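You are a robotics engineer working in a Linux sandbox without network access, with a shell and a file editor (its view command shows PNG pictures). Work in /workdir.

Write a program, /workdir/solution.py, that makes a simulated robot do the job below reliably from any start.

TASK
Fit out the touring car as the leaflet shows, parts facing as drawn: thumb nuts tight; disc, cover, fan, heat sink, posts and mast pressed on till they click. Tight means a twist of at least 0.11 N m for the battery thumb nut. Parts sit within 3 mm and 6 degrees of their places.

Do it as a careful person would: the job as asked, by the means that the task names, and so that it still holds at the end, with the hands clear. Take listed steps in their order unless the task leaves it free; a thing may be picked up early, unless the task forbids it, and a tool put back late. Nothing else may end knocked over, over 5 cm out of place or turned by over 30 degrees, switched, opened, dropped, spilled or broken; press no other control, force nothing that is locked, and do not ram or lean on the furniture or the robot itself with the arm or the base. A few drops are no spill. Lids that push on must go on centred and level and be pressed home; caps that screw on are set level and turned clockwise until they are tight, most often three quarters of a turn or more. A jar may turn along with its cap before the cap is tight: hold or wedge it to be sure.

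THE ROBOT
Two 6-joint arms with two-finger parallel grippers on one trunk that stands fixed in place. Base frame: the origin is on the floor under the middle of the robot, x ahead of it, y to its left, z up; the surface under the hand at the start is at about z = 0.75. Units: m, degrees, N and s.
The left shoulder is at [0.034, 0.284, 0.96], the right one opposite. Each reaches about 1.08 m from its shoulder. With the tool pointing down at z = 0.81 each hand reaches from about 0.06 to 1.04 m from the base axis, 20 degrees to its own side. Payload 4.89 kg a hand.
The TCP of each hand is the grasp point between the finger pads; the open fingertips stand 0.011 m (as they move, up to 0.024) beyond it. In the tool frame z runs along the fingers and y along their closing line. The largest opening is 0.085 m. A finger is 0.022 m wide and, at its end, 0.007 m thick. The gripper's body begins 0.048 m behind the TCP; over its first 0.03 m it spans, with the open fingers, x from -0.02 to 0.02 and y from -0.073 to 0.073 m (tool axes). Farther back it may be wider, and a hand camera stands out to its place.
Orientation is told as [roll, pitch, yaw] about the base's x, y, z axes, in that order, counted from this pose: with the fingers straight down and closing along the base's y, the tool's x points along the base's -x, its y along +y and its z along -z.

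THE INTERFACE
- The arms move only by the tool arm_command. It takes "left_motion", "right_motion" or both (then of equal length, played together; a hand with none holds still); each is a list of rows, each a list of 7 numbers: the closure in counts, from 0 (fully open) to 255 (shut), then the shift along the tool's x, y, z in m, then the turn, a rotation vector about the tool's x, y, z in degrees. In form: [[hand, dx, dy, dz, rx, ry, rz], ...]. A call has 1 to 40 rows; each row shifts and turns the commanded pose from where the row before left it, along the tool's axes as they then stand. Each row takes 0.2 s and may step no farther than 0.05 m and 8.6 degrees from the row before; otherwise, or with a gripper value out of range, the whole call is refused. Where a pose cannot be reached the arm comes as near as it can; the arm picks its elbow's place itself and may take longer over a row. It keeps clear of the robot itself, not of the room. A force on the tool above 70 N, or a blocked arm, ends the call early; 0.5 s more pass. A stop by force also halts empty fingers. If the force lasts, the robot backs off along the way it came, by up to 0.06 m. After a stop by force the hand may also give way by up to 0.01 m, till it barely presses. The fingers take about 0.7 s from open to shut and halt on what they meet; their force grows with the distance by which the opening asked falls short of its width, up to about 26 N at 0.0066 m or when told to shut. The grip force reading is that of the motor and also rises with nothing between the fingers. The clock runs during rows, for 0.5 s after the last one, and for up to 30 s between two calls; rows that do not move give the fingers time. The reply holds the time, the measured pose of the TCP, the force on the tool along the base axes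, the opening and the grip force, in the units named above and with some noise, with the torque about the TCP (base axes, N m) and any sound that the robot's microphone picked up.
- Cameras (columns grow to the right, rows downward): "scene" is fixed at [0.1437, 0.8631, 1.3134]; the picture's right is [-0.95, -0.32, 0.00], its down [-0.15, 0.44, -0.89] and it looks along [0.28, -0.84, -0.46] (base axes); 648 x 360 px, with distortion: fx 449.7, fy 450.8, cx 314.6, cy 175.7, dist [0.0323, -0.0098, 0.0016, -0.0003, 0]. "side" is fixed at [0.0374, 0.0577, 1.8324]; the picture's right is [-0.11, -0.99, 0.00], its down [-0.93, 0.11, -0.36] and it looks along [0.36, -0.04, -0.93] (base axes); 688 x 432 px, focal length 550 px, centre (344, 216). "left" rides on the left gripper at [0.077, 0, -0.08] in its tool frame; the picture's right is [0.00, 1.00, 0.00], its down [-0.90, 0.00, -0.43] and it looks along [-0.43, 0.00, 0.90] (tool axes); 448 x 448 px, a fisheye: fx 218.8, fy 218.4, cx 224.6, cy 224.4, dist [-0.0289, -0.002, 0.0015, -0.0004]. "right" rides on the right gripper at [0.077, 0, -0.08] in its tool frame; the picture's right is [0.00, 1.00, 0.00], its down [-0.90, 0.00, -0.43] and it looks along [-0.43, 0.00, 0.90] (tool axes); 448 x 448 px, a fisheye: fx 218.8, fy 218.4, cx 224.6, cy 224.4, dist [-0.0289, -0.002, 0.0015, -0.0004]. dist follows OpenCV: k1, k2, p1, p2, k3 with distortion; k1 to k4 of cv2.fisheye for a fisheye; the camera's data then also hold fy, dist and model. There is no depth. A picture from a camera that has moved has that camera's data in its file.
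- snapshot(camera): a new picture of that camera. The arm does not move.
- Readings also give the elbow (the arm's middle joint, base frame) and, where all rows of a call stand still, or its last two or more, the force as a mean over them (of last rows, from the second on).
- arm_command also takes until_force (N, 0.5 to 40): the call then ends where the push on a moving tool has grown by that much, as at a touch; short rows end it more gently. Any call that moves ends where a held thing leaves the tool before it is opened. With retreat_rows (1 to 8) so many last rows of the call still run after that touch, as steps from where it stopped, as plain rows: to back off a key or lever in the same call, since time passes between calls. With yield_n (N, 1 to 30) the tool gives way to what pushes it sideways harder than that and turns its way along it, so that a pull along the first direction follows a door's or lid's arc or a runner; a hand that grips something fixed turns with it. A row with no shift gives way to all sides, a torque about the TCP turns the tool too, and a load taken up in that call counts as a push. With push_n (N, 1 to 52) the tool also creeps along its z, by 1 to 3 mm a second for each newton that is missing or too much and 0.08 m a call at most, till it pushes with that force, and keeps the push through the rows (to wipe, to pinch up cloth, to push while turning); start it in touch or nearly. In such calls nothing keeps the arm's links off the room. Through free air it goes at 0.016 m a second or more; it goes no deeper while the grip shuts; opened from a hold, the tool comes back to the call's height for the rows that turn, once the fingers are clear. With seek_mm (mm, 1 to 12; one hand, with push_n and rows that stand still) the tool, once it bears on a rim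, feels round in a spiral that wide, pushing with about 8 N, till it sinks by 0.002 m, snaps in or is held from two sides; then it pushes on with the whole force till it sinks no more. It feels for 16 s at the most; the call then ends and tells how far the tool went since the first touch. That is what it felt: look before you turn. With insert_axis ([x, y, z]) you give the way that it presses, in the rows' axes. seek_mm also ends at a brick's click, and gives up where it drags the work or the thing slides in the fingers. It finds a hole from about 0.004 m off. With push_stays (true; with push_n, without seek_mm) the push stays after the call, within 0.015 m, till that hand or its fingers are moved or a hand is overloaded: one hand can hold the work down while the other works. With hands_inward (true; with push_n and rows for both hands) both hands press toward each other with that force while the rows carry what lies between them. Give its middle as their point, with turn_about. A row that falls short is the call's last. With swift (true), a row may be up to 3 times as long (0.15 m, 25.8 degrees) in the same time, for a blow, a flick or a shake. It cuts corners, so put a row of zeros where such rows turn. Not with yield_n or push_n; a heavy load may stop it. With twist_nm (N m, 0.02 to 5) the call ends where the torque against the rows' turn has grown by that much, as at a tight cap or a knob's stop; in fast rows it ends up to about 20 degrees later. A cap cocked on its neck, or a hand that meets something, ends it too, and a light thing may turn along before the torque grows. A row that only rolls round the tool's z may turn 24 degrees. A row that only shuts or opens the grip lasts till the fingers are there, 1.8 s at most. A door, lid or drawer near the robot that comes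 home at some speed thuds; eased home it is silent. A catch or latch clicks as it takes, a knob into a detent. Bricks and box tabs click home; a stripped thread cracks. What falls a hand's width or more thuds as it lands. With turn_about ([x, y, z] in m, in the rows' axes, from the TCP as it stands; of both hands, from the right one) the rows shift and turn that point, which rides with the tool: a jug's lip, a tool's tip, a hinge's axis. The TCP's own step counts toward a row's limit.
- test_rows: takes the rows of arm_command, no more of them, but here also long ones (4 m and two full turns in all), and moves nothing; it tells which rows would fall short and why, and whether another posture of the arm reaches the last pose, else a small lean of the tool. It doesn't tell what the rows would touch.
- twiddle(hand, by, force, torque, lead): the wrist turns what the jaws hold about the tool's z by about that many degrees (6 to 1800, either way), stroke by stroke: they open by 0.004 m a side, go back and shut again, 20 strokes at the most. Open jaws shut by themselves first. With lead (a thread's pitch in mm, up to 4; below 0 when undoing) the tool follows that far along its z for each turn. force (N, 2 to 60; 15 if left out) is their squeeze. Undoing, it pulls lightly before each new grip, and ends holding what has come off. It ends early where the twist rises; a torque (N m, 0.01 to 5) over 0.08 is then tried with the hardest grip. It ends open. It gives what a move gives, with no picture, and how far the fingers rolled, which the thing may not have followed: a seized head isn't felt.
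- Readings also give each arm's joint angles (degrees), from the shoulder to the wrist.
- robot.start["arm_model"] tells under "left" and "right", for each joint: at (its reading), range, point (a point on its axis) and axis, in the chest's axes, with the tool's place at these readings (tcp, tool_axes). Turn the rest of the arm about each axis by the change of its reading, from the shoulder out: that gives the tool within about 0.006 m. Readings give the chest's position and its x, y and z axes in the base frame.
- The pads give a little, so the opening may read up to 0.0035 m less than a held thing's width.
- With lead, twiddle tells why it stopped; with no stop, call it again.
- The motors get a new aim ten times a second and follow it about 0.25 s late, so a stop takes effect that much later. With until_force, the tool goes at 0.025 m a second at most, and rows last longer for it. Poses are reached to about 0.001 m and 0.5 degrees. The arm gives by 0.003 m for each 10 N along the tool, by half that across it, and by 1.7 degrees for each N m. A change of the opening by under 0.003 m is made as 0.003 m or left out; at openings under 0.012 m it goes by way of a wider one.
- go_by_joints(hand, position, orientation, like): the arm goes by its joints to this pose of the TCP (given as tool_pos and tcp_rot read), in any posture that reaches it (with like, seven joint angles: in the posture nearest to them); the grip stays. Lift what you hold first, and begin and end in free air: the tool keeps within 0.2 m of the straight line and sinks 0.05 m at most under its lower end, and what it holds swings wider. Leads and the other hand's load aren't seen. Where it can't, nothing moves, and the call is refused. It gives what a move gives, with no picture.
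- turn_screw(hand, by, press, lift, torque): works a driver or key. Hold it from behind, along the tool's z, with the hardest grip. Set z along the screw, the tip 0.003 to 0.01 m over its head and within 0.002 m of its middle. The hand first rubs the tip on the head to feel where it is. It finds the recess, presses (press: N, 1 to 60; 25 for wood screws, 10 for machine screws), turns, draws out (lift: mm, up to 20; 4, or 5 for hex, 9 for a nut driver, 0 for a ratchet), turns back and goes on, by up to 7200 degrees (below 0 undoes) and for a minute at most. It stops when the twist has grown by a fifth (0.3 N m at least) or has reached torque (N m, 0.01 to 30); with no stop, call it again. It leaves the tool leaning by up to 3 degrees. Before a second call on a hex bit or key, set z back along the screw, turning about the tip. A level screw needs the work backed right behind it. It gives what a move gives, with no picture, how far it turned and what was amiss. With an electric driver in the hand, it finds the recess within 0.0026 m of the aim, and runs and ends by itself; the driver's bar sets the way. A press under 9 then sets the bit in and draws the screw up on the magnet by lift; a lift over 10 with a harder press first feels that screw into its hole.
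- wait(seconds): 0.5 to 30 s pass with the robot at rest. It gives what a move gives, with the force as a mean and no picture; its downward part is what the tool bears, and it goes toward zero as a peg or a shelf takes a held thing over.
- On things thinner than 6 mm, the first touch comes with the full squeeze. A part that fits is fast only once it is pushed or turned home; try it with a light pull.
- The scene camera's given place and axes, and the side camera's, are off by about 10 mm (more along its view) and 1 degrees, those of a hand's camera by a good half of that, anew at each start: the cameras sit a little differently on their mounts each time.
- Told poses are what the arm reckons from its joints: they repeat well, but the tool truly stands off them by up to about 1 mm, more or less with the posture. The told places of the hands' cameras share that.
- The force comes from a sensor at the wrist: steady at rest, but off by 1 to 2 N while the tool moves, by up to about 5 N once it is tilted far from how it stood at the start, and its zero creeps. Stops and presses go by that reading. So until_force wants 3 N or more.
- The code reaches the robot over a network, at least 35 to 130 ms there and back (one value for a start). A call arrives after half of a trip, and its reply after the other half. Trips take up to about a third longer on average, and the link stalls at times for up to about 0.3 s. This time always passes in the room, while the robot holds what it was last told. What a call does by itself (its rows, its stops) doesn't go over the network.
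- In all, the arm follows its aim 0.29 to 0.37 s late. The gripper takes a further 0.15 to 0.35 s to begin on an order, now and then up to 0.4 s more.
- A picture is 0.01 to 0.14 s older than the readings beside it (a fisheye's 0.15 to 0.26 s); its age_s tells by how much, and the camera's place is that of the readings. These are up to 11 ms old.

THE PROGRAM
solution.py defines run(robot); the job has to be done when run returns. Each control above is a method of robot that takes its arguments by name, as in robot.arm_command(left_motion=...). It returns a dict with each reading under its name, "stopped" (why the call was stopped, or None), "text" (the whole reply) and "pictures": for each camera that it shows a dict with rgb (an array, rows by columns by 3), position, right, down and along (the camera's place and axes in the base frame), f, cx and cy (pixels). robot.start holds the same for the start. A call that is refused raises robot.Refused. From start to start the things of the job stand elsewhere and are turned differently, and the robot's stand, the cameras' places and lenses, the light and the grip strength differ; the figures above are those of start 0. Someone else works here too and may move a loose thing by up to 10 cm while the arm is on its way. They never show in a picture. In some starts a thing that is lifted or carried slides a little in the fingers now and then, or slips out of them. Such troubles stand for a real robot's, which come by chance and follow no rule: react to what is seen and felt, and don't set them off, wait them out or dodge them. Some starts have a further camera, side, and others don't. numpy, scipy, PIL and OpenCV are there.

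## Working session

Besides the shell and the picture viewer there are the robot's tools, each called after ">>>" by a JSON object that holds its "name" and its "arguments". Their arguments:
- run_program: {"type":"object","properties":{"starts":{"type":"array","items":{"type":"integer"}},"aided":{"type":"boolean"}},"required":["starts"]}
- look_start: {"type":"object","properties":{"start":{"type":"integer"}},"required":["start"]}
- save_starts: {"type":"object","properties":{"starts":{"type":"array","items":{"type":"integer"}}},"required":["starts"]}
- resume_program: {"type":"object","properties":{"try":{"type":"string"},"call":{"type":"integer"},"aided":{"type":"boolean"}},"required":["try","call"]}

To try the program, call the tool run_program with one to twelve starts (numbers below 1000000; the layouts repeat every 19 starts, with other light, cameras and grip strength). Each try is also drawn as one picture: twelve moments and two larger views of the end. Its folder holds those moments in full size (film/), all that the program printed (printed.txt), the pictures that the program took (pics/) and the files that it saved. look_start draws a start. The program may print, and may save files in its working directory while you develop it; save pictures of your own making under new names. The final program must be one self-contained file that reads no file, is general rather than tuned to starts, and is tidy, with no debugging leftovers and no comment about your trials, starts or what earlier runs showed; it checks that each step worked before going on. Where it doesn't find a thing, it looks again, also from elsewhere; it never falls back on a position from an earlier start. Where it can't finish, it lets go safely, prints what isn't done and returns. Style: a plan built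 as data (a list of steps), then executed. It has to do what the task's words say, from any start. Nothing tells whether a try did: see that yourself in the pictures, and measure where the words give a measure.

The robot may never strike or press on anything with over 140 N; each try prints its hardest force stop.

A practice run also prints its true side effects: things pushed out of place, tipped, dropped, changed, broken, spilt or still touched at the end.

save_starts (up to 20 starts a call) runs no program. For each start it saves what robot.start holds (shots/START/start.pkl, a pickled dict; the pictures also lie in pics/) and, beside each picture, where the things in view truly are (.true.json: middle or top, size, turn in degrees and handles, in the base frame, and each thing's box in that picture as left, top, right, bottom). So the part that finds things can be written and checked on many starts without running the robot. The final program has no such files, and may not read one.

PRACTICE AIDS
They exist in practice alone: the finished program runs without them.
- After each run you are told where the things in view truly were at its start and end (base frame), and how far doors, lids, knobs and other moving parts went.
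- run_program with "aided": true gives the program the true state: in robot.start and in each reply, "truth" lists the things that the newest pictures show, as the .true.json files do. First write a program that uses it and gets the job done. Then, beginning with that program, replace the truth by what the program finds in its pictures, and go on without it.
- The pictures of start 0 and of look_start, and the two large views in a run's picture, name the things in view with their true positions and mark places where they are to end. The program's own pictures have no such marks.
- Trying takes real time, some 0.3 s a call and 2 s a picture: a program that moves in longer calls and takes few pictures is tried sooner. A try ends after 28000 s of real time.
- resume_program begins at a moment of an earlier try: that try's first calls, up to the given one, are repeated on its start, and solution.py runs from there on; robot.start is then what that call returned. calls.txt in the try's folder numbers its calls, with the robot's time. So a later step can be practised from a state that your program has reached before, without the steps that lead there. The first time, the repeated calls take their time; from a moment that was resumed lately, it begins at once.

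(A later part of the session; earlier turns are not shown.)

```bash
cd /workdir && cat src/52_grips.py src/55_calibration.py src/60_cell.py
```

```text
# ---------------------------------------------------------------------------------------------
# Choosing grips
# ---------------------------------------------------------------------------------------------

# The room between each finger and the part, the margin round the hand, and what that stance costs.
STANCES = (5.0, 3.0, 0.0), (3.5, 1.5, 0.6), (2.2, 0.6, 1.8)
STEEPEST, LEAST_FIRM = 66.0, 0.22


class Hold:
    """A way to put the pads on a handle: the tool's frame when the fingertips are at its middle."""

    def __init__(self, kind, handle, frame):
        self.kind, self.handle, self.width = kind, handle, handle.width
        self.frame = handle.frame @ frame @ shift(z=-fingertip(handle.width))

    @cached_property
    def patch(self):
        """Points of the handle in the tool's frame."""
        wide, high = self.handle.size
        x, z = np.meshgrid((spread(min(wide / 2, 16)) - 0.5) * wide, (spread(min(high / 1.5, 16)) - 0.5) * high)
        return moved(inverse(self.frame) @ self.handle.frame, np.c_[x.ravel(), 0 * x.ravel(), z.ravel()])

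    @cached_property
    def deepest(self):
        """How far the hand can advance before it meets the part itself or has the whole handle."""
        blocks = hand_blocks(self.width, self.width + 2 * STANCES[0][0])
        blocks[:5, 2] += 1.2
        whole = min(self.patch[:, 2].max() - fingertip(self.width) + 3, 14)
        return min(headroom(self.frame, self.kind.solid.cloud, blocks, 1.0), whole)

    @cached_property
    def least_looseness(self):
        return self.looseness(self.deepest)

    def looseness(self, advance):
        """What speaks against the grip at some depth: a small patch, or one far from the part's middle."""
        inward = PAD_WIDTH / 2 - np.abs(self.patch[:, 0])
        behind = fingertip(self.width) + advance - self.patch[:, 2]
        depths = np.min([inward, behind, PAD_LENGTH - behind, (inward + behind - 2.6) / np.sqrt(2)], 0)
        covered, (wide, high) = np.clip((depths - 0.5) / 2.5, 0, 1), self.handle.size
        firm = covered.mean() * high / 11 if self.handle.round else np.sqrt(covered.mean() * wide * high) / 14
        if firm < LEAST_FIRM:
            return np.inf
        middle = covered @ self.patch / covered.sum()
        return 1.5 / min(firm, 1) - 1.5 + length(moved(self.frame, middle)[:2]) / 12 + abs(middle[0]) / 20


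@lru_cache(maxsize=2)
def holds_of(kind):
    holds = [Hold(kind, handle, turn(Y, angle) @ flip @ shift(aside)) for handle, angle, flip, aside in
             product(kind.handles, range(0, 360, 15), TWO_WAYS, range(-14, 15, 2))]
    return np.array(holds), np.array([hold.frame[:3, :3] for hold in holds])


def slant(directions):
    """The angle between some directions and straight down."""
    return np.degrees(np.arccos(np.clip(-directions[..., 2], -1, 1)))


def awkwardness(tools):
    """What it costs to hold the hand turned in these ways."""
    slants, rolls = slant(tools[..., :3, 2]), np.abs(slant(tools[..., :3, 1]) - 90)
    return np.where((slants < STEEPEST) & (rolls < 50), slants / 60 + rolls / 30, np.inf)


def tilt_of(kind, rotations):
    """How far a part is from standing as it does on the car, whichever way it faces."""
    ups = np.array([like[:3, 2] for like in kind.fits])
    return np.degrees(np.arccos(np.clip((rotations[..., 2, :3] @ ups.T).max(-1), -1, 1)))


def askew(kind, rotations):
    """How far a part is from lying flat on one of its sides."""
    ups = rotations[..., 2, :3]
    if kind.axis is None:
        return np.degrees(np.arccos(np.abs(ups).max(-1).clip(0, 1)))
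    slope = np.degrees(np.arcsin(np.abs(ups @ kind.axis).clip(0, 1)))
    return slope if kind.lettering else np.minimum(slope, 90 - slope)


class OnSeat:
    """The ways to bring a part to its seat: in each of its like turns, and let go at each of some heights."""

    def __init__(self, kind, seat, heights):
        self.poses = np.array([raised(seat @ like, height) for height in heights for like in kind.fits])
        self.place = seat[:3, 3]

    def costs(self, frames):
        early = self.poses[:, 2, 3] - self.poses[0, 2, 3]
        return 2 * awkwardness(self.poses[:, None, :3, :3] @ frames) + early[:, None] / 5

    def pose(self, way, hold):
        return self.poses[way]


class OnSpot:
    """The ways to set a part down at a free place, the cheaper the nearer it gets to standing upright."""

    LEANS = [turn(Y, angle) for angle in range(-45, 61, 15)] + [turn(X, 45), turn(X, -45)]
    DETOUR = 14

    def __init__(self, planner, part, pose, place):
        self.kind, self.place, self.tilt = part.kind, place, tilt_of(part.kind, pose)
        corners, skin = part.kind.solid.corners, part.kind.solid.skin(1.5)[0]
        foot = corners[corners[:, 2] < corners[:, 2].min() + 1]
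        height = np.average(skin[:, 2], weights=skin[:, 6]) - foot[:, 2].min()
        tipping = np.degrees(np.arctan(np.ptp(foot[:, :2], axis=0).min() / 2 / height))
        self.tipping = 5 if part.kind.lettering else 0.7 * tipping
        ways = list(product((0.3, 2.5, 5)[:2 + (self.tipping > 20)], self.LEANS, ANY_WAY[::2]))
        self.drops = np.array([drop for drop, _, _ in ways])
        self.tools = np.array([spin @ HAND_DOWN @ lean for _, lean, spin in ways])

        cloud, blocks = planner.scene.cloud(place, part), hand_blocks(10, 45)
        leaning = [placed(spin @ turn(Y, 60) @ HAND_DOWN @ turn(Z, 180), place + 8 * Z) @ shift(z=-35)
                   for spin in ANY_WAY]
        shut = np.array([headroom(tool, cloud, blocks, 3) < 0 or planner.joints(tool) is None for tool in leaning])
        self.cramped = 2.0 * shut + 1.0 * np.roll(shut, 1) + 1.0 * np.roll(shut, -1)

    @staticmethod
    def heading(rotations):
        return np.round(np.degrees(np.arctan2(rotations[..., 1, 2], rotations[..., 0, 2])) / 15).astype(int)

    def rule_out(self, pose):
        self.cramped[(self.heading(pose) + np.arange(-1, 2)) % len(ANY_WAY)] += 10

    def costs(self, frames):
        """A part that is left on its side should point to where the hand can lean for the next grip."""
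        rotations = self.tools[:, None, :3, :3].astype(np.float32) @ np.float32(frames).transpose(0, 2, 1)
        tilts, skews = tilt_of(self.kind, rotations), askew(self.kind, rotations)
        ahead = (3 + tilts / 12 + self.DETOUR * (tilts > self.tilt - 25)
                 + (tilts > 50) * self.cramped[self.heading(rotations) % len(ANY_WAY)])
        costs = np.select([tilts < self.tipping, (skews < 12) | (np.abs(tilts - self.tilt) < 10)], [0, ahead], np.inf)
        return costs + skews / 12 + (awkwardness(self.tools) + self.drops / 4)[:, None]

    def pose(self, way, hold):
        pose = placed(self.tools[way] @ inverse(hold.frame), self.place)
        return raised(pose, self.drops[way] + self.place[2] - moved(pose, self.kind.solid.corners)[:, 2].min())


@dataclass
class Grip:
    """How a part is taken and where it is put: the tool's pose in the part's frame, and the openings."""
    hold: np.ndarray
    width: float
    opening: float
    release: float
    goal: np.ndarray
    seats: bool
    cost: float


def choose_grip(planner, part, pose, target, budget=3000):
    """The best grip by which an arm can take a part from a pose and bring it to a target, or None."""
    clouds = [planner.scene.cloud(place, part) for place in (pose[:3, 3], target.place)]
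    since, known, best = planner.arm.angles, {}, None

    def headrooms(end, tool, width):
        """How far the hand can advance from a pose in each stance, and its joint angles there."""
        key = end, width, *tool.round(1).ravel().tolist()
        if key not in known:
            rooms = [headroom(tool, clouds[end], hand_blocks(width, width + 2 * room), margin)
                     for room, margin, _ in STANCES]
            known[key] = rooms, planner.joints(tool) if rooms[-1] > -8 else None
        return known[key]

    holds, frames = holds_of(part.kind)
    costs = awkwardness(pose[:3, :3] @ frames)
    for tool in part.bad_grips:
        costs = costs + 3 * (((pose[:3, :3] @ frames) * tool[:3, :3]).sum((1, 2)) > 2.85)
    holds, frames, costs = (values[np.isfinite(costs)] for values in (holds, frames, costs))
    costs = costs + target.costs(frames)
    for index in np.flatnonzero(np.isfinite(costs).any(0)):
        costs[:, index] += holds[index].least_looseness
    blocked, hopeful = set(), np.flatnonzero(np.isfinite(costs))
    for way, index in zip(*np.unravel_index(hopeful[np.argsort(costs.flat[hopeful], kind="stable")], costs.shape)):
        hold, cost = holds[index], costs[way, index]
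        if cost >= (best.cost if best else np.inf) or len(known) > budget:
            break
        if index in blocked:
            continue
        takes, first = headrooms(0, pose @ hold.frame, hold.width)
        if first is None or hold.looseness(min(hold.deepest, takes[-1])) == np.inf:
            blocked.add(index)
            continue
        goal = target.pose(way, hold)
        puts, last = headrooms(1, goal @ hold.frame, hold.width)
        if last is None:
            continue
        cost += (np.abs(first - since).max() + np.abs(last - first).max()) / 1500 - hold.least_looseness
        for (take, (opening, _, cramp)), (put, (release, _, pinch)) in product(zip(takes, STANCES), zip(puts, STANCES)):
            advance = min(hold.deepest, take, put)
            total = cost + cramp + pinch + hold.looseness(advance)
            if total < (best.cost if best else np.inf):
                best = Grip(hold.frame @ shift(z=advance), hold.width, hold.width + 2 * opening,
                            hold.width + 2 * release, goal, isinstance(target, OnSeat), total)
    return best


def free_spots(planner, part):
    """Places on an arm's side of the board that have much room round them and are near a part, the best first."""
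    columns = (-100, 380) if planner.arm.side == "left" else (-380, 100)
    spots = plan_grid(np.arange(*columns, 10), np.arange(*BOARD[1], 10), 0).reshape(-1, 3)
    spots = spots[within(spots, BOARD, part.kind.solid.radius + 12)]
    points = np.vstack([moved(pose, solid.cloud[::6]) for solid, pose in planner.scene.things(part)])
    rooms = np.array([(length(points[:, :2] - spot[:2]) - 0.3 * points[:, 2]).min() for spot in spots])
    merits, chosen = np.minimum(rooms, part.kind.solid.radius + 60) - length(spots - part.place) / 25, []
    for index in np.argsort(-merits):
        if not chosen or rooms[index] > part.kind.solid.radius + 8 and min(length(spots[index] - chosen)) > 70:
            chosen.append(spots[index])
    return chosen[:3]


def plan_move(planner, part, seat, moves):
    """The grip that brings a part to its seat or, where that is awkward, to a place that it can go on from."""
    direct = choose_grip(planner, part, part.pose, seat)
    if direct and direct.cost < 6 + 3 * moves:
        return direct

    def leads_on(pose, place):
        if tilt_of(part.kind, pose) < 50:
            return True
        onward = (choose_grip(planner, part, pose, seat)
                  or choose_grip(planner, part, pose, OnSpot(planner, part, pose, place)))
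        return onward and onward.cost < 22

    fallback = None
    for place in free_spots(planner, part):
        spot = OnSpot(planner, part, part.pose, place)
        for _ in range(3):
            grip = choose_grip(planner, part, part.pose, spot)
            if grip is None:
                break
            if direct and direct.cost < grip.cost + 2:
                return direct
            if leads_on(grip.goal, place):
                return grip
            fallback = fallback or grip
            spot.rule_out(grip.goal)
    return direct or fallback


def presses(planner, part, depth):
    """Poses in which the shut fingertips touch the middle of a part's top and can go on down, the best first."""
    above = part.place + 100 * Z
    top = above - Z * part.kind.solid.cast(moved(inverse(part.pose), above), -part.pose[2:3, :3])[0][0]
    cloud, blocks, found = planner.scene.cloud(top, part), hand_blocks(0, 0), []
    leans = [0 * X] + [angle * spin[:3, 0] for angle in (12, 25) for spin in ANY_WAY[::3]]
    for lean, spin in product(leans, range(0, 360, 30)):
        tool = hand_pose(top, spin, lean) @ shift(z=-fingertip(0))
        angles = planner.joints(tool)
        if angles is not None and headroom(raised(tool, -depth), cloud, blocks, 2) > 0:
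            found.append((length(lean) / 3 + planner.effort(tool, angles), tool))
    return [tool for _, tool in sorted(found, key=lambda entry: entry[0])]


def plan_drag(planner, part):
    """Where to press on a part that cannot be gripped, and the shift that gives it the most room."""
    solid, cloud = part.kind.solid, planner.scene.cloud(part.place, part, [(0, 170, 4.0)])
    level = moved(part.pose, solid.corners)[:, 2].min()
    cloud = cloud[cloud[:, 2] > level + 4]

    def merit(offset):
        room = solid.clearance(moved(inverse(part.pose), cloud - offset)) - 0.2 * (cloud[:, 2] - level)
        return min(room.min(initial=25), 25) - length(offset) / 8

    offsets = [reach * spin[:3, 0] for reach in (10, 20, 35, 55) for spin in ANY_WAY[::2]]
    offsets = [offset for offset in offsets if within(part.place + offset, TABLE, 14) and all(
        ground(part.place + offset + 10 * side) == ground(part.place) for side in (X, -X, Y, -Y))]
    offsets.sort(key=merit, reverse=True)
    for tool in presses(planner, part, 0)[:8]:
        rub = planner.rub(part, tool, 0)
        for offset in offsets[:12]:
            if rub(np.linspace(offset / 10, offset, 10)) < 0.8 and planner.joints(shift(*offset) @ tool) is not None:
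                return tool, offset
    raise Trouble("no grip clears its surroundings")


# ---------------------------------------------------------------------------------------------
# Finding the bench, and how each camera sits on its hand
# ---------------------------------------------------------------------------------------------

BOARD_HEIGHT = 766.0


def rough_bench(views, step=6.0):
    """The bench's pose in the base frame: where a blue board on a wooden table fits the views best."""
    grid = plan_grid(np.arange(-500, 1700, step), np.arange(-1100, 1100, step), BOARD_HEIGHT)
    blueness = np.zeros(grid.shape[:2], np.float32)
    for view in views:
        pixels = view.project(grid)
        colours = view.sample(pixels)
        brightness = colours.mean(-1)
        tint = (colours[..., 2] - colours[..., 0]) / (3 * brightness + 60)
        seen = view.covers(pixels, 0.02) & (brightness > 0.5 * np.percentile(view.rgb, 75))
        blueness += seen * np.clip((tint + 0.05) / 0.08, -1, 1)
    reach, fits = np.arange(-600, 600, step), []
    for heading in np.arange(0, 360, 1.5):
        local = moved(turn(Z, -heading), plan_grid(reach, reach, 0))
        wood = within(local, ((-520, 420), (-230, TABLE[1][1]))) & ~within(local, MAT)
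        board = within(local, BOARD) & ~within(local, ((-160, 200), (-110, 95)))
        pattern = (1.0 * board - (wood & ~within(local, BOARD))).astype(np.float32)
        _, score, _, (j, i) = cv2.minMaxLoc(cv2.matchTemplate(blueness, pattern, cv2.TM_CCORR))
        fits.append((score, heading, i, j))
    _, heading, i, j = max(fits)
    return placed(turn(Z, heading), grid[i, j] + (600, 600, 0))


def calibrate(arm, views, solids, spreads):
    """Fit an arm's view of the bench and its camera's mount; tell what share of the edges agree."""
    stiffness = np.diag(1 / np.square([5, 5, 10, 0.8, 0.8, 0.8, 40, 40, 3, 0.02, 0.02, 5]))
    for spread_px in spreads:
        contours, jacobians, reach = [], [], 2 * spread_px + 1
        for view, solid in product(views, solids):
            contour = Contour(view, solid, SAME, [view.hand, (WHEELS, SAME)], reach)
            contours.append(contour)
            jacobians.append(np.c_[-twist_jacobian(contour, view.camera), twist_jacobian(contour, SAME)])
        for view in views[:6] if spread_px < 2 else []:
            contour = Contour(view, finger_pads(view.opening), view.tool, (), reach)
            contours.append(contour)
            jacobians.append(np.pad(-twist_jacobian(contour, view.camera), ((0, 0), (0, 6))))
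        bench = inverse(arm.base)
        level = placed(turn(Z, signed_angle(X, bench[:3, 0], Z)), (*bench[:2, 3], BOARD_HEIGHT))
        pull = stiffness @ np.r_[twist_between(arm.mount, CAMERA_MOUNT), twist_between(bench, level)]
        change, _ = solve_steps(contours, jacobians, stiffness, pull, spread_px * np.array([1, 0.8, 0.7, 0.7]))
        arm.mount, arm.base = twisted(arm.mount, change[:6]), inverse(twisted(bench, change[6:]))
    found, total = np.sum([contour.support() for contour in contours], 0)
    return found / total


def find_leaflet(views):
    """The pose of the leaflet on its stand behind the board: a white sheet on a darker table."""
    def border(inset):
        corners = np.array([(-211, 200), (-211, 0), (211, 0), (211, 200)]) + inset * np.array(
            [(1, 0), (1, 1), (-1, 1), (-1, 0)])
        flat = np.vstack([np.linspace(a, b, 14) for a, b in zip(corners, corners[1:])])
        return moved(LEAFLET.prisms[0].frame, np.c_[flat, 0 * flat[:, 0]])

    headings = np.array([turn(Z, heading) for heading in range(-36, 37, 3)])
    places = plan_grid(range(-240, 240, 12), range(-330, -110, 10), TABLE_TOP + 3).reshape(-1, 3)
    scores = np.zeros((len(headings), len(places)))
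    for view in views:
        paleness = view.rgb.min(2).astype(np.float32)
        paleness = cv2.blur(np.minimum(paleness / np.percentile(paleness, 95), 1), (5, 5))
        for heading, row in zip(headings, scores):
            inner, outer = (view.project(places[:, None] + moved(heading, border(inset))) for inset in (12, -12))
            row += ((view.sample(inner, paleness) - view.sample(outer, paleness)) * view.covers(outer, 0.03)).sum(1)
    best_heading, best_place = np.unravel_index(scores.argmax(), scores.shape)
    return refine(LEAFLET, placed(headings[best_heading], places[best_place]), views,
                  lambda view: [view.hand, (CAR, SAME)], (5, 3, 1.5), (20, 20, 0.3, 0.1, 0.1, 5))


# ---------------------------------------------------------------------------------------------
# The work cell: getting about and looking
# ---------------------------------------------------------------------------------------------

PARKS = {"left": hand_pose((380, 500, 1150), 0), "right": hand_pose((330, -350, 1170), 0)}
SURVEY_COLUMNS = {"left": (0, 140, 270, 380), "right": (-140, -280, -420)}
SURVEY_ROWS = (200, 40, -150)
SEEN_WELL, SEEN = 0.42, 0.34


class Cell:
    """Both arms and what they know of the bench. One arm works while the other is parked."""

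    def __init__(self, robot, scene):
        self.robot, self.scene = robot, scene
        self.arms = [Arm(robot, side) for side in ("left", "right")]
        self.planners = {arm: Planner(scene, arm, other) for arm, other in (self.arms, self.arms[::-1])}
        self.parked, self.sighted = set(), list(self.arms)

    def park(self, arm):
        if arm not in self.parked:
            arm.follow(self.planners[arm].route(arm.base @ PARKS[arm.side]))
            self.parked.add(arm)

    def call_up(self, arm):
        """Give an arm the bench to itself."""
        self.park(self.planners[arm].other)
        self.parked.discard(arm)
        return self.planners[arm]

    def nearest_arm(self, place):
        return self.sighted[-1 if place[0] < -100 else 0]

    def set_opening(self, arm, opening):
        """Open or shut the empty hand, higher up if there is no room for that where it is."""
        if abs(arm.opening - opening) > 1:
            tool, blocks = arm.tool, hand_blocks(*sorted((max(arm.opening, 0), opening)))
            cloud = self.scene.cloud(tool[:3, 3])
            rise = next((rise for rise in range(0, 120, 15) if headroom(raised(tool, rise), cloud, blocks, 4) > 0), 0)
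            if rise:
                arm.follow([raised(tool, rise)], 15)
            arm.set_opening(opening)

    def look(self, arm, target, size, nearest, count, slants, part=None):
        """Pictures of a place from directions that differ, are open and are easy to get to."""
        planner, views = self.call_up(arm), []
        self.set_opening(arm, WIDE_OPEN)
        choices = planner.viewpoints(np.asarray(target, float), size, nearest, slants, part)

        def merit(choice):
            sight = unit(choice.eye - target)
            apart = min([length(sight - unit(view.eye - target)) for view in views], default=0)
            return (4 * choice.in_sight + 3 * min(apart, 0.9) - length(choice.eye - target) / 60
                    - 0.25 * planner.effort(choice.tool, choice.angles))

        while choices and len(views) < count:
            choice = max(choices, key=merit)
            choices.remove(choice)
            try:
                way = planner.route(choice.tool)
            except Trouble:
                continue
            arm.follow(way)
            views.append(arm.picture())
        return views

    def overlook(self, arm, offset=0):
        """Pictures of an arm's share of the table."""
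        columns = SURVEY_COLUMNS[arm.side]
        if len(self.sighted) == 1:
            columns = sorted(sum(SURVEY_COLUMNS.values(), ()))
        return [view for index, x in enumerate(columns) for y in SURVEY_ROWS[::(-1) ** index]
                for view in self.look(arm, (x + offset, y - offset / 2, 0), 30, 215, 1, (18,))]

    def get_bearings(self):
        """Find the bench and the leaflet, calibrate the cameras and look for all the parts."""
        first = [View(self.robot.start["pictures"][arm.side], arm) for arm in self.arms]
        glares = [(view.rgb.min(2) > 250).mean() for view in first]
        first = [view for view, glare in zip(first, glares) if glare < 0.15 or glare == min(glares)]
        self.sighted, base = [view.arm for view in first], inverse(rough_bench(first))
        for arm in self.arms:
            arm.base = base
        self.scene.leaflet, survey = find_leaflet(first), []
        for arm in self.sighted:
            views = self.look(arm, (0, 20, 42), 60, 200, 6, (8, 30))
            calibrate(arm, views, [BOARD_TOP], (9, 6, 3))
            calibrate(arm, views, [BOARD_TOP, BAY_TOPS], (1.5, 1.0))
            self.scene.leaflet = find_leaflet(first + views)
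            views += self.overlook(arm)
            agreement = calibrate(arm, views, [BOARD_TOP, BAY_TOPS], (1.0, 0.8))
            note(f"{arm.side} agreement {agreement:.2f} glare {glares}")
            if agreement > 0.45:
                arm.palette = Palette(views, self.scene.things())
                survey += views
        self.sighted = [arm for arm in self.sighted if arm.palette]
        if not self.sighted:
            raise Trouble("the cameras do not show the car")
        find_parts(self.scene, survey)

    def close_up(self, arm, part):
        """A finder with pictures of the place where a part is thought to be."""
        radius, things = part.kind.solid.radius, self.scene.things(part)
        views = self.look(arm, part.place, radius, 95 + 0.6 * radius, 3, (15, 45), part)
        KEEP("close", part, views)
        if len(views) < 2:
            raise Trouble(f"the {arm.side} camera cannot get a view of it")
        floor = ground if part.place[2] < DECK_TOP else self.scene.tops(part)
        return Finder(part.kind, [Evidence(view, things) for view in views], things, floor)

    def inspect(self, arm, part, trusted):
        """Measure a part's pose from close by, and tell whether it is there. A trusted pose is tried first."""
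        finder = self.close_up(arm, part)
        fit = finder.polish(part.pose) if trusted else None
        if not fit or fit.support < SEEN_WELL:
            fit = finder.locate(part.pose)
        note(f"  seen {fit.support:.2f} odds {fit.odds / (fit.pixels + 1):.1f} {show_pose(fit.pose)}")
        if fit.support < SEEN:
            return False
        part.pose = squared(part.kind, fit.pose)
        if part.kind.lettering:
            part.pose = lettered(part.kind, part.pose, [witness.view for witness in finder.evidence])
        return True

    def search(self, part):
        """Look for a part round the place where it was, and then all over the table."""
        place, part.pose, tops = None if part.pose is None else part.place, None, self.scene.tops(part)

        def sweeps():
            if place is not None:
                arm, middle = self.nearest_arm(place), place * (1, 1, 0)
                yield [view for side in (X + Y, Y - X, -X - Y, X - Y)
                       for view in self.look(arm, middle + 45 * side, 30, 200, 1, (18,))], SEARCH_ROUNDS[:4]
            offset = RANDOM.uniform(-50, 50)
            yield [view for arm in self.sighted for view in self.overlook(arm, offset)], SEARCH_ROUNDS

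        for views, rounds in sweeps():
            KEEP("search", part, views)
            for floor in (tops, ground):
                find_parts(self.scene, views, floor, rounds)
                if part.pose is not None:
                    return
        part.mirages.clear()
        raise Trouble("it is nowhere to be seen")
```

```bash
cd /workdir && cat src/70_skills.py dev/x_base.py dev/fake.py dev/lg.py tmp/grip.py; cat build.py
```

```text
# ---------------------------------------------------------------------------------------------
# The plan
# ---------------------------------------------------------------------------------------------

@dataclass
class Joint:
    """How a part is fastened: how far above its seat it may stop before that, and the force that seeks it."""
    resting: float
    highest: float
    force: float


LAID, CLICKED, SCREWED = Joint(0, 2.3, 10), Joint(0, 2.4, 25), Joint(5.3, 6.8, 8)
CLICK_FORCE, NUT_TORQUE, NUT_PITCH = 34, 0.16, 0.8


@dataclass(eq=False)
class Step:
    """A part's seat, how far above that it meets the car and may be let go, and the kinds that lie under it."""
    kind: Kind
    place: tuple
    joint: Joint
    entry: float
    early: float = 0
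    after: tuple = ()

    @property
    def seat(self):
        return shift(*self.place)

    def misfit(self, pose):
        """How far a pose is beside the seat, above it and turned from it."""
        offset, axis = pose[:3, 3] - self.place, self.kind.axis
        if axis is None or self.kind.lettering:
            angle = min(angle_between(pose @ like, SAME) for like in self.kind.fits)
        else:
            angle = tilt_of(self.kind, pose)
        return length(offset[:2]), offset[2], angle

    def is_home(self, pose):
        beside, above, angle = self.misfit(pose)
        return beside < 2.3 and abs(above) < 2 and angle < (4 if self.kind.lettering else 5)

    def is_engaged(self, pose):
        beside, above, angle = self.misfit(pose)
        return beside < 4 and -3 < above < self.joint.highest + self.early + 1 and angle < 12


PLAN = [
    Step(MOTOR, (-73, 32, 47), LAID, entry=11),
    Step(CONTROLLER, (-25, 36, 39.5), LAID, entry=6),
    Step(RECEIVER, (21, 36, 37), LAID, entry=7),
    Step(SERVO, (72, 36, 49.5), LAID, entry=12),
    Step(HEAT_SINK, (-73, 32, 64.3), CLICKED, entry=8, after=(MOTOR,)),
    Step(FAN, (-25, 36, 52.8), CLICKED, entry=4, after=(CONTROLLER,)),
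    Step(COVER, (21, 36, 42.7), CLICKED, entry=9, after=(RECEIVER,)),
    Step(DISC, (81.8, 36, 69.7), CLICKED, entry=6, after=(SERVO,)),
    Step(FOAM, (191.6, 0, 38), LAID, entry=31, early=10),
    Step(TRANSPONDER, (85, -36, 35), LAID, entry=4),
    Step(BATTERY, (0, -33, 41.5), LAID, entry=7),
    Step(PLATE, (184, 0, 53.3), LAID, entry=13, early=4, after=(FOAM,)),
    Step(STRAP, (0, -33, 60.3), LAID, entry=14, early=4, after=(BATTERY,)),
    Step(NUT, (60, -33, 62.7), SCREWED, entry=11, after=(STRAP,)),
    Step(NUT, (-60, -33, 62.7), SCREWED, entry=11, after=(STRAP,)),
    Step(MAST, (-87, -49, 71.8), CLICKED, entry=10),
    Step(POST, (184, 30, 73), CLICKED, entry=10, early=4, after=(PLATE,)),
    Step(POST, (184, -30, 73), CLICKED, entry=10, early=4, after=(PLATE,)),
    Step(POST, (-150, 28, 98.7), CLICKED, entry=10, early=4),
    Step(POST, (-150, -28, 98.7), CLICKED, entry=10, early=4),
]


# ---------------------------------------------------------------------------------------------
# Fitting one part
# ---------------------------------------------------------------------------------------------

MOST_ROUNDS, MOST_TROUBLES = 18, 8


class Fitter:
    """Takes one part to its seat: looks at it, does what its pose calls for, and looks again."""

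    def __init__(self, cell, step, part):
        self.cell, self.step, self.part = cell, step, part
        self.arm = self.planner = self.other_arm = None
        self.fast = self.just_seated = self.on_car = False
        self.moves = 0

    def fit(self):
        troubles = 0
        for _ in range(MOST_ROUNDS):
            try:
                if self.advance():
                    return
            except Trouble as trouble:
                print(f"{self.part.kind.name}: {trouble}")
                note("  TROUBLE", trouble)
                self.get_clear()
                troubles += 1
                if troubles == MOST_TROUBLES:
                    break
        raise Trouble("it did not get home")

    def advance(self):
        """Look at the part and do the next thing for it; tell whether it is fitted."""
        step, part = self.step, self.part
        self.find()
        note("  misfit %.1f %.1f %.1f" % step.misfit(part.pose), "fast" * self.fast)
        if step.is_home(part.pose) and (self.fast or step.joint is LAID):
            return True
        fresh, self.just_seated = self.just_seated, False
        if step.is_engaged(part.pose) and step.joint is SCREWED:
            self.screw()
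        elif step.is_engaged(part.pose) and fresh and (step.joint is CLICKED or step.early):
            self.press()
        else:
            self.move()
        return False

    def find(self):
        """Measure the part's pose, after a search if it is not where it was."""
        part = self.part
        for _ in range(3):
            if part.pose is not None:
                if not self.on_car:
                    self.arm = self.other_arm or self.cell.nearest_arm(part.place)
                self.planner = self.cell.planners[self.arm]
                if self.cell.inspect(self.arm, part, self.on_car):
                    part.mirages.clear()
                    return
                part.mirages.append(part.place)
            self.on_car, self.other_arm = False, None
            self.cell.search(part)
        raise Trouble("it cannot be made out")

    def move(self):
        """Carry the part to its seat or to a place that is better to take it from; failing that, drag it."""
        step, part = self.step, self.part
        heights = step.joint.resting + np.linspace(0, step.early, 3 if step.early else 1)
        grip = plan_move(self.planner, part, OnSeat(part.kind, step.seat, heights), self.moves)
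        self.on_car, self.other_arm = False, None
        if grip is None:
            return self.drag()
        note(f"  grip {self.arm.side} seats={grip.seats} c{grip.cost:.1f} {slant((part.pose @ grip.hold)[:3, 2]):.0f}/"
             f"{slant((grip.goal @ grip.hold)[:3, 2]):.0f} w{grip.width:.0f}+{grip.opening - grip.width:.0f}/{grip.release - grip.width:.0f} to {show_pose(grip.goal)}")
        origin = part.pose
        part.bad_grips.append(origin @ grip.hold)
        if not self.take(grip):
            return
        try:
            self.insert(grip) if grip.seats else self.set_down(grip, grip.goal, grip.release)
        except Trouble:
            if self.holds(grip):
                self.set_down(grip, origin, grip.opening)
            else:
                part.pose = self.arm.tool @ inverse(grip.hold)
                part.pose[2, 3] = self.cell.scene.tops(part)(part.place) + 8
            raise
        part.bad_grips.pop()
        self.moves += 1

    def holds(self, grip):
        squash = 15 if self.part.kind is FOAM else 3.6
        return -squash < self.arm.opening - grip.width < 3 and self.arm.opening > 1

    def reach(self, tool, opening, standoff):
        """Bring the empty hand to where it can advance straight to a pose."""
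        self.cell.set_opening(self.arm, opening)
        way = self.planner.approach(tool, standoff)
        self.arm.follow(way + [way[-1], tool @ shift(z=-standoff)])

    def back_off(self, distance=28):
        tool = self.arm.tool @ shift(z=-distance)
        self.arm.follow([tool, tool, raised(tool, 30)], 8)

    def take(self, grip):
        """Grip the part and lift it; tell whether it came, which one that has clicked home does not."""
        arm, part = self.arm, self.part
        tool = part.pose @ grip.hold
        depth = fingertip(grip.width) - moved(inverse(grip.hold), part.kind.solid.corners)[:, 2].min()
        self.reach(tool, max(grip.opening, 12.5), min(depth, 40) + 12)
        left = arm.feel(tool, force=6)
        if left > 3:
            self.back_off()
            raise Trouble("the fingers met something on their way to it")
        arm.set_opening(0)
        note(f"  took: left {left:.1f} width {arm.opening:.1f}/{grip.width:.1f} {arm.read('contact_force')}")
        if not self.holds(grip):
            arm.set_opening(max(grip.opening, 12.5))
            self.back_off()
            raise Trouble("the fingers did not close on it")
        x, _, z, _, angle, _ = twist_between(tool, arm.tool)
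        grip.hold = grip.hold @ shift(x, 0, z) @ turn(Y, angle)
        out, home = self.planner.way_out(part), self.step.is_home(part.pose)
        if arm.feel(out, force=5 if home else 14) > 6:
            arm.set_opening(max(grip.opening, 12.5))
            self.back_off()
            self.fast = self.on_car = home
            if home:
                return False
            raise Trouble("it did not come free")
        self.fast = False
        return True

    def carry(self, grip, pose):
        """Bring the held part to a pose in free air."""
        arm, load = self.arm, (self.part, grip.hold)
        arm.follow([raised(arm.tool, 25)], 12)
        arm.follow(self.planner.route(pose @ grip.hold, load))
        if not self.holds(grip):
            raise Trouble("it slipped out of the fingers")

    def set_down(self, grip, pose, opening):
        self.carry(grip, raised(pose, 25))
        left = self.arm.feel(pose @ grip.hold, force=3)
        note(f"  down: left {left:.1f}")
        self.part.pose = self.arm.tool @ inverse(grip.hold)
        self.arm.set_opening(max(opening, 12.5))
        self.back_off()

    def check_hold(self, grip):
        """See how the part sits in the fingers, and whether it can still be seated so."""
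        arm, part, things = self.arm, self.part, self.cell.scene.things(self.part)
        view = arm.picture()
        KEEP("hand", Part(part.kind, arm.tool @ inverse(grip.hold)), [view])
        hold = Finder(part.kind, [Evidence(view, things)], things).in_fingers(view.tool, grip.hold)
        if hold is not grip.hold:
            grip.hold, tool = hold, grip.goal @ hold
            cloud = self.cell.scene.cloud(tool[:3, 3], part)
            if self.planner.joints(tool) is None or headroom(tool, cloud, hand_blocks(grip.width, grip.release), 0) < -1:
                raise Trouble("it slid in the fingers")

    def insert(self, grip):
        """Lower the held part into its seat by touch, and press it till it clicks if it is to."""
        arm, step, joint = self.arm, self.step, self.step.joint
        seat, snaps = placed(grip.goal, step.place), arm.snaps
        early = grip.goal[2, 3] - step.place[2] - joint.resting

        def height():
            return (arm.tool @ inverse(grip.hold))[2, 3] - step.place[2]

        def is_in():
            note(f"  at {(arm.tool @ inverse(grip.hold))[:3, 3] - step.place}")
            return arm.snaps > snaps or height() < joint.highest + early

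        self.carry(grip, raised(seat, step.entry + 28))
        for reach in (3, 5):
            self.check_hold(grip)
            arm.feel(raised(seat, step.entry + 4) @ grip.hold)
            arm.feel(raised(grip.goal, -0.5 if early else -2) @ grip.hold, stride=2)
            if not is_in():
                arm.push(joint.force, seek_mm=reach)
            if is_in():
                break
            arm.feel(raised(arm.tool, step.entry + 28 - height()), force=12)
            if not self.holds(grip):
                raise Trouble("it slipped out of the fingers")
        else:
            raise Trouble("it did not go in")
        if joint is CLICKED and not early and arm.snaps == snaps:
            arm.push(joint.force + 3)
        self.fast = arm.snaps > snaps
        if early and not self.fast and height() < early - 2:
            arm.feel(raised(arm.tool, early - height()))
        self.part.pose = raised(seat, 0 if self.fast else joint.resting)
        self.on_car = self.just_seated = True
        arm.set_opening(max(grip.release, 12.5))
        self.back_off()

    def press(self):
        """Press the part home with the shut fingertips."""
        arm, step, part, snaps = self.arm, self.step, self.part, self.arm.snaps
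        tools = presses(self.planner, part, max(step.misfit(part.pose)[1], 0) + 1)
        if not tools:
            raise Trouble("there is no room to press on it")
        self.reach(tools[0], 0, 10)
        if arm.feel(raised(tools[0], -step.early - 4), stride=2) > 1.5:
            arm.push(CLICK_FORCE if step.joint is CLICKED else 6)
        note(f"  pressed {(arm.tool - tools[0])[:3, 3]}")
        self.fast |= arm.snaps > snaps
        part.pose = placed(part.pose, step.place)
        self.back_off(12)

    def screw(self):
        """Turn a nut that sits on its stud till it is tight."""
        arm, step, part = self.arm, self.step, self.part
        tip = np.array([*step.place[:2], max(part.place[2], step.place[2]) - 3 + fingertip(16)])
        tools = [hand_pose(tip, spin) for spin in range(0, 360, 15)]
        postures = [(tool, self.planner.joints(tool)) for tool in tools]
        tool, _ = min(((tool, angles) for tool, angles in postures if angles is not None),
                      key=lambda posture: abs(posture[1][-1] + 80))
        self.reach(tool, 24, 20)
        if arm.feel(tool) < 3:
            for _ in range(4):
                stopped = arm.twiddle(1080, NUT_TORQUE, NUT_PITCH)
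                note(f"  twiddled {(arm.tool - tool)[:3, 3]} {stopped}")
                if stopped or arm.tool[2, 3] - fingertip(16) < step.place[2] - 5.5:
                    self.fast = "torque asked for" in str(stopped)
                    break
        part.pose = placed(part.pose, step.place)
        arm.set_opening(24)
        self.back_off()

    def drag(self):
        """Slide the part into the open under the shut fingertips, or leave it to the other arm."""
        arm, part = self.arm, self.part
        try:
            tool, offset = plan_drag(self.planner, part)
        except Trouble:
            self.other_arm = self.planner.other if self.planner.other in self.cell.sighted else None
            raise
        note(f"  drag {offset} slant {slant(tool[:3, 2]):.0f}")
        self.reach(tool, 0, 10)
        if arm.feel(raised(tool, -4), force=3, stride=2) > 1:
            arm.push(5, [shift(*offset) @ arm.tool])
            part.pose = shift(*offset) @ part.pose
        self.back_off(12)

    def get_clear(self):
        """Let go and lift the hand off the work."""
        arm = self.arm
        if arm:
            with suppress(Trouble):
                if arm.counts == counts_for(0) and arm.opening > 1:
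                    arm.feel(raised(arm.tool, -150), force=3)
                    arm.set_opening(min(arm.opening + 6, WIDE_OPEN))
                    self.back_off()
                arm.feel(raised(arm.tool, max(120 - arm.tool[2, 3], 5)), force=15)


def run(robot):
    scene = Scene([Part(step.kind) for step in PLAN])
    cell, to_do = Cell(robot, scene), list(PLAN)
    try:
        cell.get_bearings()
        note("missing", [part.kind.name for part in scene.parts if part.pose is None])
        for step in PLAN:
            if any(other.kind in step.after for other in to_do):
                continue
            note(step.kind.name)
            part = min((part for part in scene.parts if part.kind is step.kind and not part.fitted),
                       key=lambda part: np.inf if part.pose is None else length(part.place - step.place))
            with suppress(Trouble):
                Fitter(cell, step, part).fit()
                part.fitted = True
                to_do.remove(step)
    except Trouble as trouble:
        print(trouble)
    for arm in cell.arms:
        with suppress(Trouble):
            cell.park(arm)
    for step in to_do:
        print(f"not done: the {step.kind.name} at x = {step.place[0]}, y = {step.place[1]} mm on the car")
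    if not to_do:
        print("all parts are fitted")
import pickle, time, traceback
KINDS = (MOTOR, CONTROLLER, RECEIVER, SERVO, HEAT_SINK, FAN, COVER, DISC, FOAM, TRANSPONDER, BATTERY, PLATE, STRAP, MAST, NUT, POST)
np.set_printoptions(suppress=True,linewidth=170,precision=2)
def show_pose(T): return f'{T[:3,3]} rot {Rotation.from_matrix(T[:3,:3]).as_euler("xyz",degrees=True)}'
def dump_views(views,name='views.pkl',**more):
    out=[{**{k:x for k,x in v.__dict__.items() if k in('told','opening','rgb','focal','centre','bend','tag')},'side':v.arm.side} for v in views]
    pickle.dump(dict(views=out,arms={v.arm.side:(v.arm.base,v.arm.mount) for v in views},**more),open(name,'wb'))
NAMES={'car servo':SERVO,'car receiver':RECEIVER,'car speed controller':CONTROLLER,'car motor':MOTOR,'race battery':BATTERY,'battery strap':STRAP,'foam bumper':FOAM,'bumper plate':PLATE,'lap transponder':TRANSPONDER,'servo disc':DISC,'receiver cover':COVER,'cooling fan':FAN,'motor heat sink':HEAT_SINK,'battery thumb nut':NUT,'body shell post':POST}
def stored(robot):
    import glob
    for f in glob.glob('/workdir/runs/008_start*/views.pkl'):
        s=f.split('start')[1].split('/')[0]
        if pickle.load(open(f'/workdir/shots/{s}/start.pkl','rb'))['left_tool_pos']==robot.start['left_tool_pos']: return s,pickle.load(open(f,'rb'))
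def quick_cell(robot):
    s,D=stored(robot); F=pickle.load(open(f'/workdir/tmp/found{s}.pkl','rb'))
    c=Cell(robot,Scene([Part(KINDS[i],p) for i,p in F['parts']],F['leaflet']))
    for a in c.arms: a.base,a.mount=D['arms'][a.side]
    if s=='3': c.arms[1].base=c.arms[0].base
    import os
    if os.path.exists(f'/workdir/tmp/pal{s}.pkl'):
        class U(pickle.Unpickler):
            def find_class(s,m,n): return Palette if n=='Palette' else super().find_class(m,n)
        for a in c.arms: a.palette=U(open(f'/workdir/tmp/pal{s}.pkl','rb')).load()[a.side]
    return c
LOG=open('log.txt','w')
def note(*a): print(*a,file=LOG,flush=True)
SEEN=set()
def DEBUG(arm,options):
    r=arm.reading
    extra=[l for l in r['text'].split('\n') if not l.startswith(('t:','left_','right_','chest','left joints','right joints'))]
    keys=set(r)-set(arm.robot.start)-{'text','stopped'}
    if extra or keys or options: note(f"    t={r['t']:.0f} {options} z={arm.tool[2,3]:.1f} F={arm.read('contact_force')} w={arm.opening:.1f}",[e[:150] for e in extra],{k:r[k] for k in keys})
"""Kinematic stand-in for the robot: checks planning without the simulator."""
from tools import *
class FakeRobot:
    class Refused(Exception): pass
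    def __init__(s,i):
        s.start=pickle.load(open(f'/workdir/shots/{i}/start.pkl','rb')); s.r=dict(s.start); s.t=0; s.calls=0
        s.T={h:Arm(s,h).tool for h in('left','right')}
    def arm_command(s,left_motion=None,right_motion=None,**k):
        h='left' if left_motion else 'right'; rows=left_motion or right_motion; assert len(rows)<=40
        for r in rows:
            assert length(np.array(r[1:4]))<=.05 and length(np.array(r[4:]))<=8.6,r
            s.T[h]=twisted(s.T[h],np.r_[1000*np.array(r[1:4]),r[4:]])
        s.t+=.2*len(rows)+.7; s.calls+=1; s.r=dict(s.r); T=s.T[h]@inverse(HAND_DOWN)
        s.r[h+'_tool_pos']=T[:3,3]/1000; s.r[h+'_tcp_rot']=Rotation.from_matrix(T[:3,:3]).as_euler('xyz',degrees=True)
        s.r[h+'_width']=np.interp(rows[-1][0],[0,100,170,215,255],[85.1,52.3,28.2,13.2,0])/1000; s.r['stopped']=None; s.r['t']=s.t
        return s.r
    def snapshot(s,camera):
        p=dict(s.start['pictures'][camera]); C=s.T[camera]@CAMERA_MOUNT; p['right'],p['down'],p['along']=C[:3,:3].T
        return dict(pictures={camera:p})
import lib; lib.DEBUG=lambda *a: None
import sys,re
out=[]
for l in open(sys.argv[1]):
    l=l.rstrip()
    if l.lstrip().startswith('t='):
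        m=re.search(r"\] \{.*$",l); 
        if m: l=l[:m.start()+1]
        l=re.sub(r"'stopped in row \d+ \(\w+ hand\): the force on the tool changed by as much as was asked[^']*'","STOP",l)
        l=re.sub(r"'insert_axis': \[[^\]]*\],? ?","",l).replace('; the commanded pose is now the measured one','').replace('it sank and bears again, or is held from two sides','SANK')
        l=re.sub(r"stopped in row \d+ \(\w+ hand\): |the \w+ tool went since the | F=\[[^\]]*\]","",l)
        if l.endswith('[]') or l.endswith('[STOP]'): continue
    l=re.sub(r"\s+"," ",l).replace("[ ","[").replace(" ]","]")
    out.append(l)
s='\n'.join(out)
if len(sys.argv)>2: s=s[s.index(sys.argv[2]):]
if len(sys.argv)>3: s=s[:s.index(sys.argv[3])]
print(s)
from fake import *
import lib; lib.note=lambda *a:None
def setup(r):
    R=FakeRobot(r); D=pickle.load(open(f'runs/008_start{r}/views.pkl','rb'))
    if os.path.exists(f'runs/010_start{r}'):
        V=pickle.load(open(f'runs/010_start{r}/views.pkl','rb')); L=pickle.load(open(f'tmp/loc{r}.pkl','rb'))
        parts=[Part(KINDS[V['views'][i]['tag'][0]],L[i][0]) for i in L]; lf=V['leaflet']
    else:
        F=pickle.load(open(f'tmp/found{r}.pkl','rb')); parts=[Part(KINDS[i],p) for i,p in F['parts']]; lf=F['leaflet']
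    for p in parts:
        p.pose=squared(p.kind,p.pose)
        if p.kind is MOTOR: p.pose=p.pose@turn(Y,{2:-105,9:85,12:155,14:112}.get(r,0)-signed_angle(Z,p.pose[:3,2],p.pose[:3,1]))
    c=Cell(R,Scene(parts,lf))
    for a in c.arms: a.base,a.mount=D['arms'][a.side if r!=3 else 'left']
    return c
def gs(p,g): return f"c{g.cost:.1f} {slant((p.pose@g.hold)[:3,2]):.0f}/{slant((g.goal@g.hold)[:3,2]):.0f} w{g.width:.0f}+{g.opening-g.width:.0f}/{g.release-g.width:.0f}"
def seat_of(st): return OnSeat(st.kind,st.seat,st.joint.resting+np.linspace(0,st.early,3 if st.early else 1))
if __name__=='__main__':
  for r in map(int,sys.argv[1:]):
    c=setup(r); out=[]; t0=time.time(); moves=0
    for st in PLAN:
        k=st.kind; P=[p for p in c.scene.parts if p.kind is k and not p.fitted]
        if not P: continue
        p=min(P,key=lambda p:length(p.place-st.place)); t=time.time(); s=f"{k.name[:4]}({tilt_of(k,p.pose):.0f})"
        for n in range(6):
            pl=c.planners[c.nearest_arm(p.place)]
            g=plan_move(pl,p,seat_of(st),n); moves+=1
            if g and g.seats: s+=' '+gs(p,g)+(f' e{g.goal[2,3]-st.place[2]:.0f}' if g.goal[2,3]-st.place[2]>.1 else ''); break
            if not g:
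                try: T,o=plan_drag(pl,p); s+=f' drag{o.round()} s{slant(T[:3,2]):.0f}'; p.pose=shift(*o)@p.pose; continue
                except Trouble: s+=f' NONE {p.place.round()}'; break
            s+=f' >{gs(p,g)}({tilt_of(k,g.goal):.0f})'; p.pose=g.goal
            if 1<tilt_of(k,g.goal)<55 and k is not MOTOR: p.pose=shift(*g.goal[:2,3])@turn(Z,20)
            p.pose=raised(p.pose,-moved(p.pose,k.solid.corners)[:,2].min())
            if k is not MOTOR: p.pose=squared(k,p.pose)
        if n or g is None or g.cost>4.5: out.append(s+(f' {time.time()-t:.0f}s' if time.time()-t>5 else ''))
        p.pose=st.seat; p.fitted=True
    print(r,f'{time.time()-t0:.0f}s {moves}m',' | '.join(out),flush=True)
import glob,sys
src=''.join(open(f).read() for f in sorted(glob.glob('/workdir/src/*.py'))).rstrip()+'\n'
open('/workdir/dev/lib.py','w').write(src)
if len(sys.argv)>1:
    extra='' if sys.argv[1]=='final' else '\n\n'+''.join(open(f).read() for f in sys.argv[1:])
    open('/workdir/solution.py','w').write(src+extra)
```

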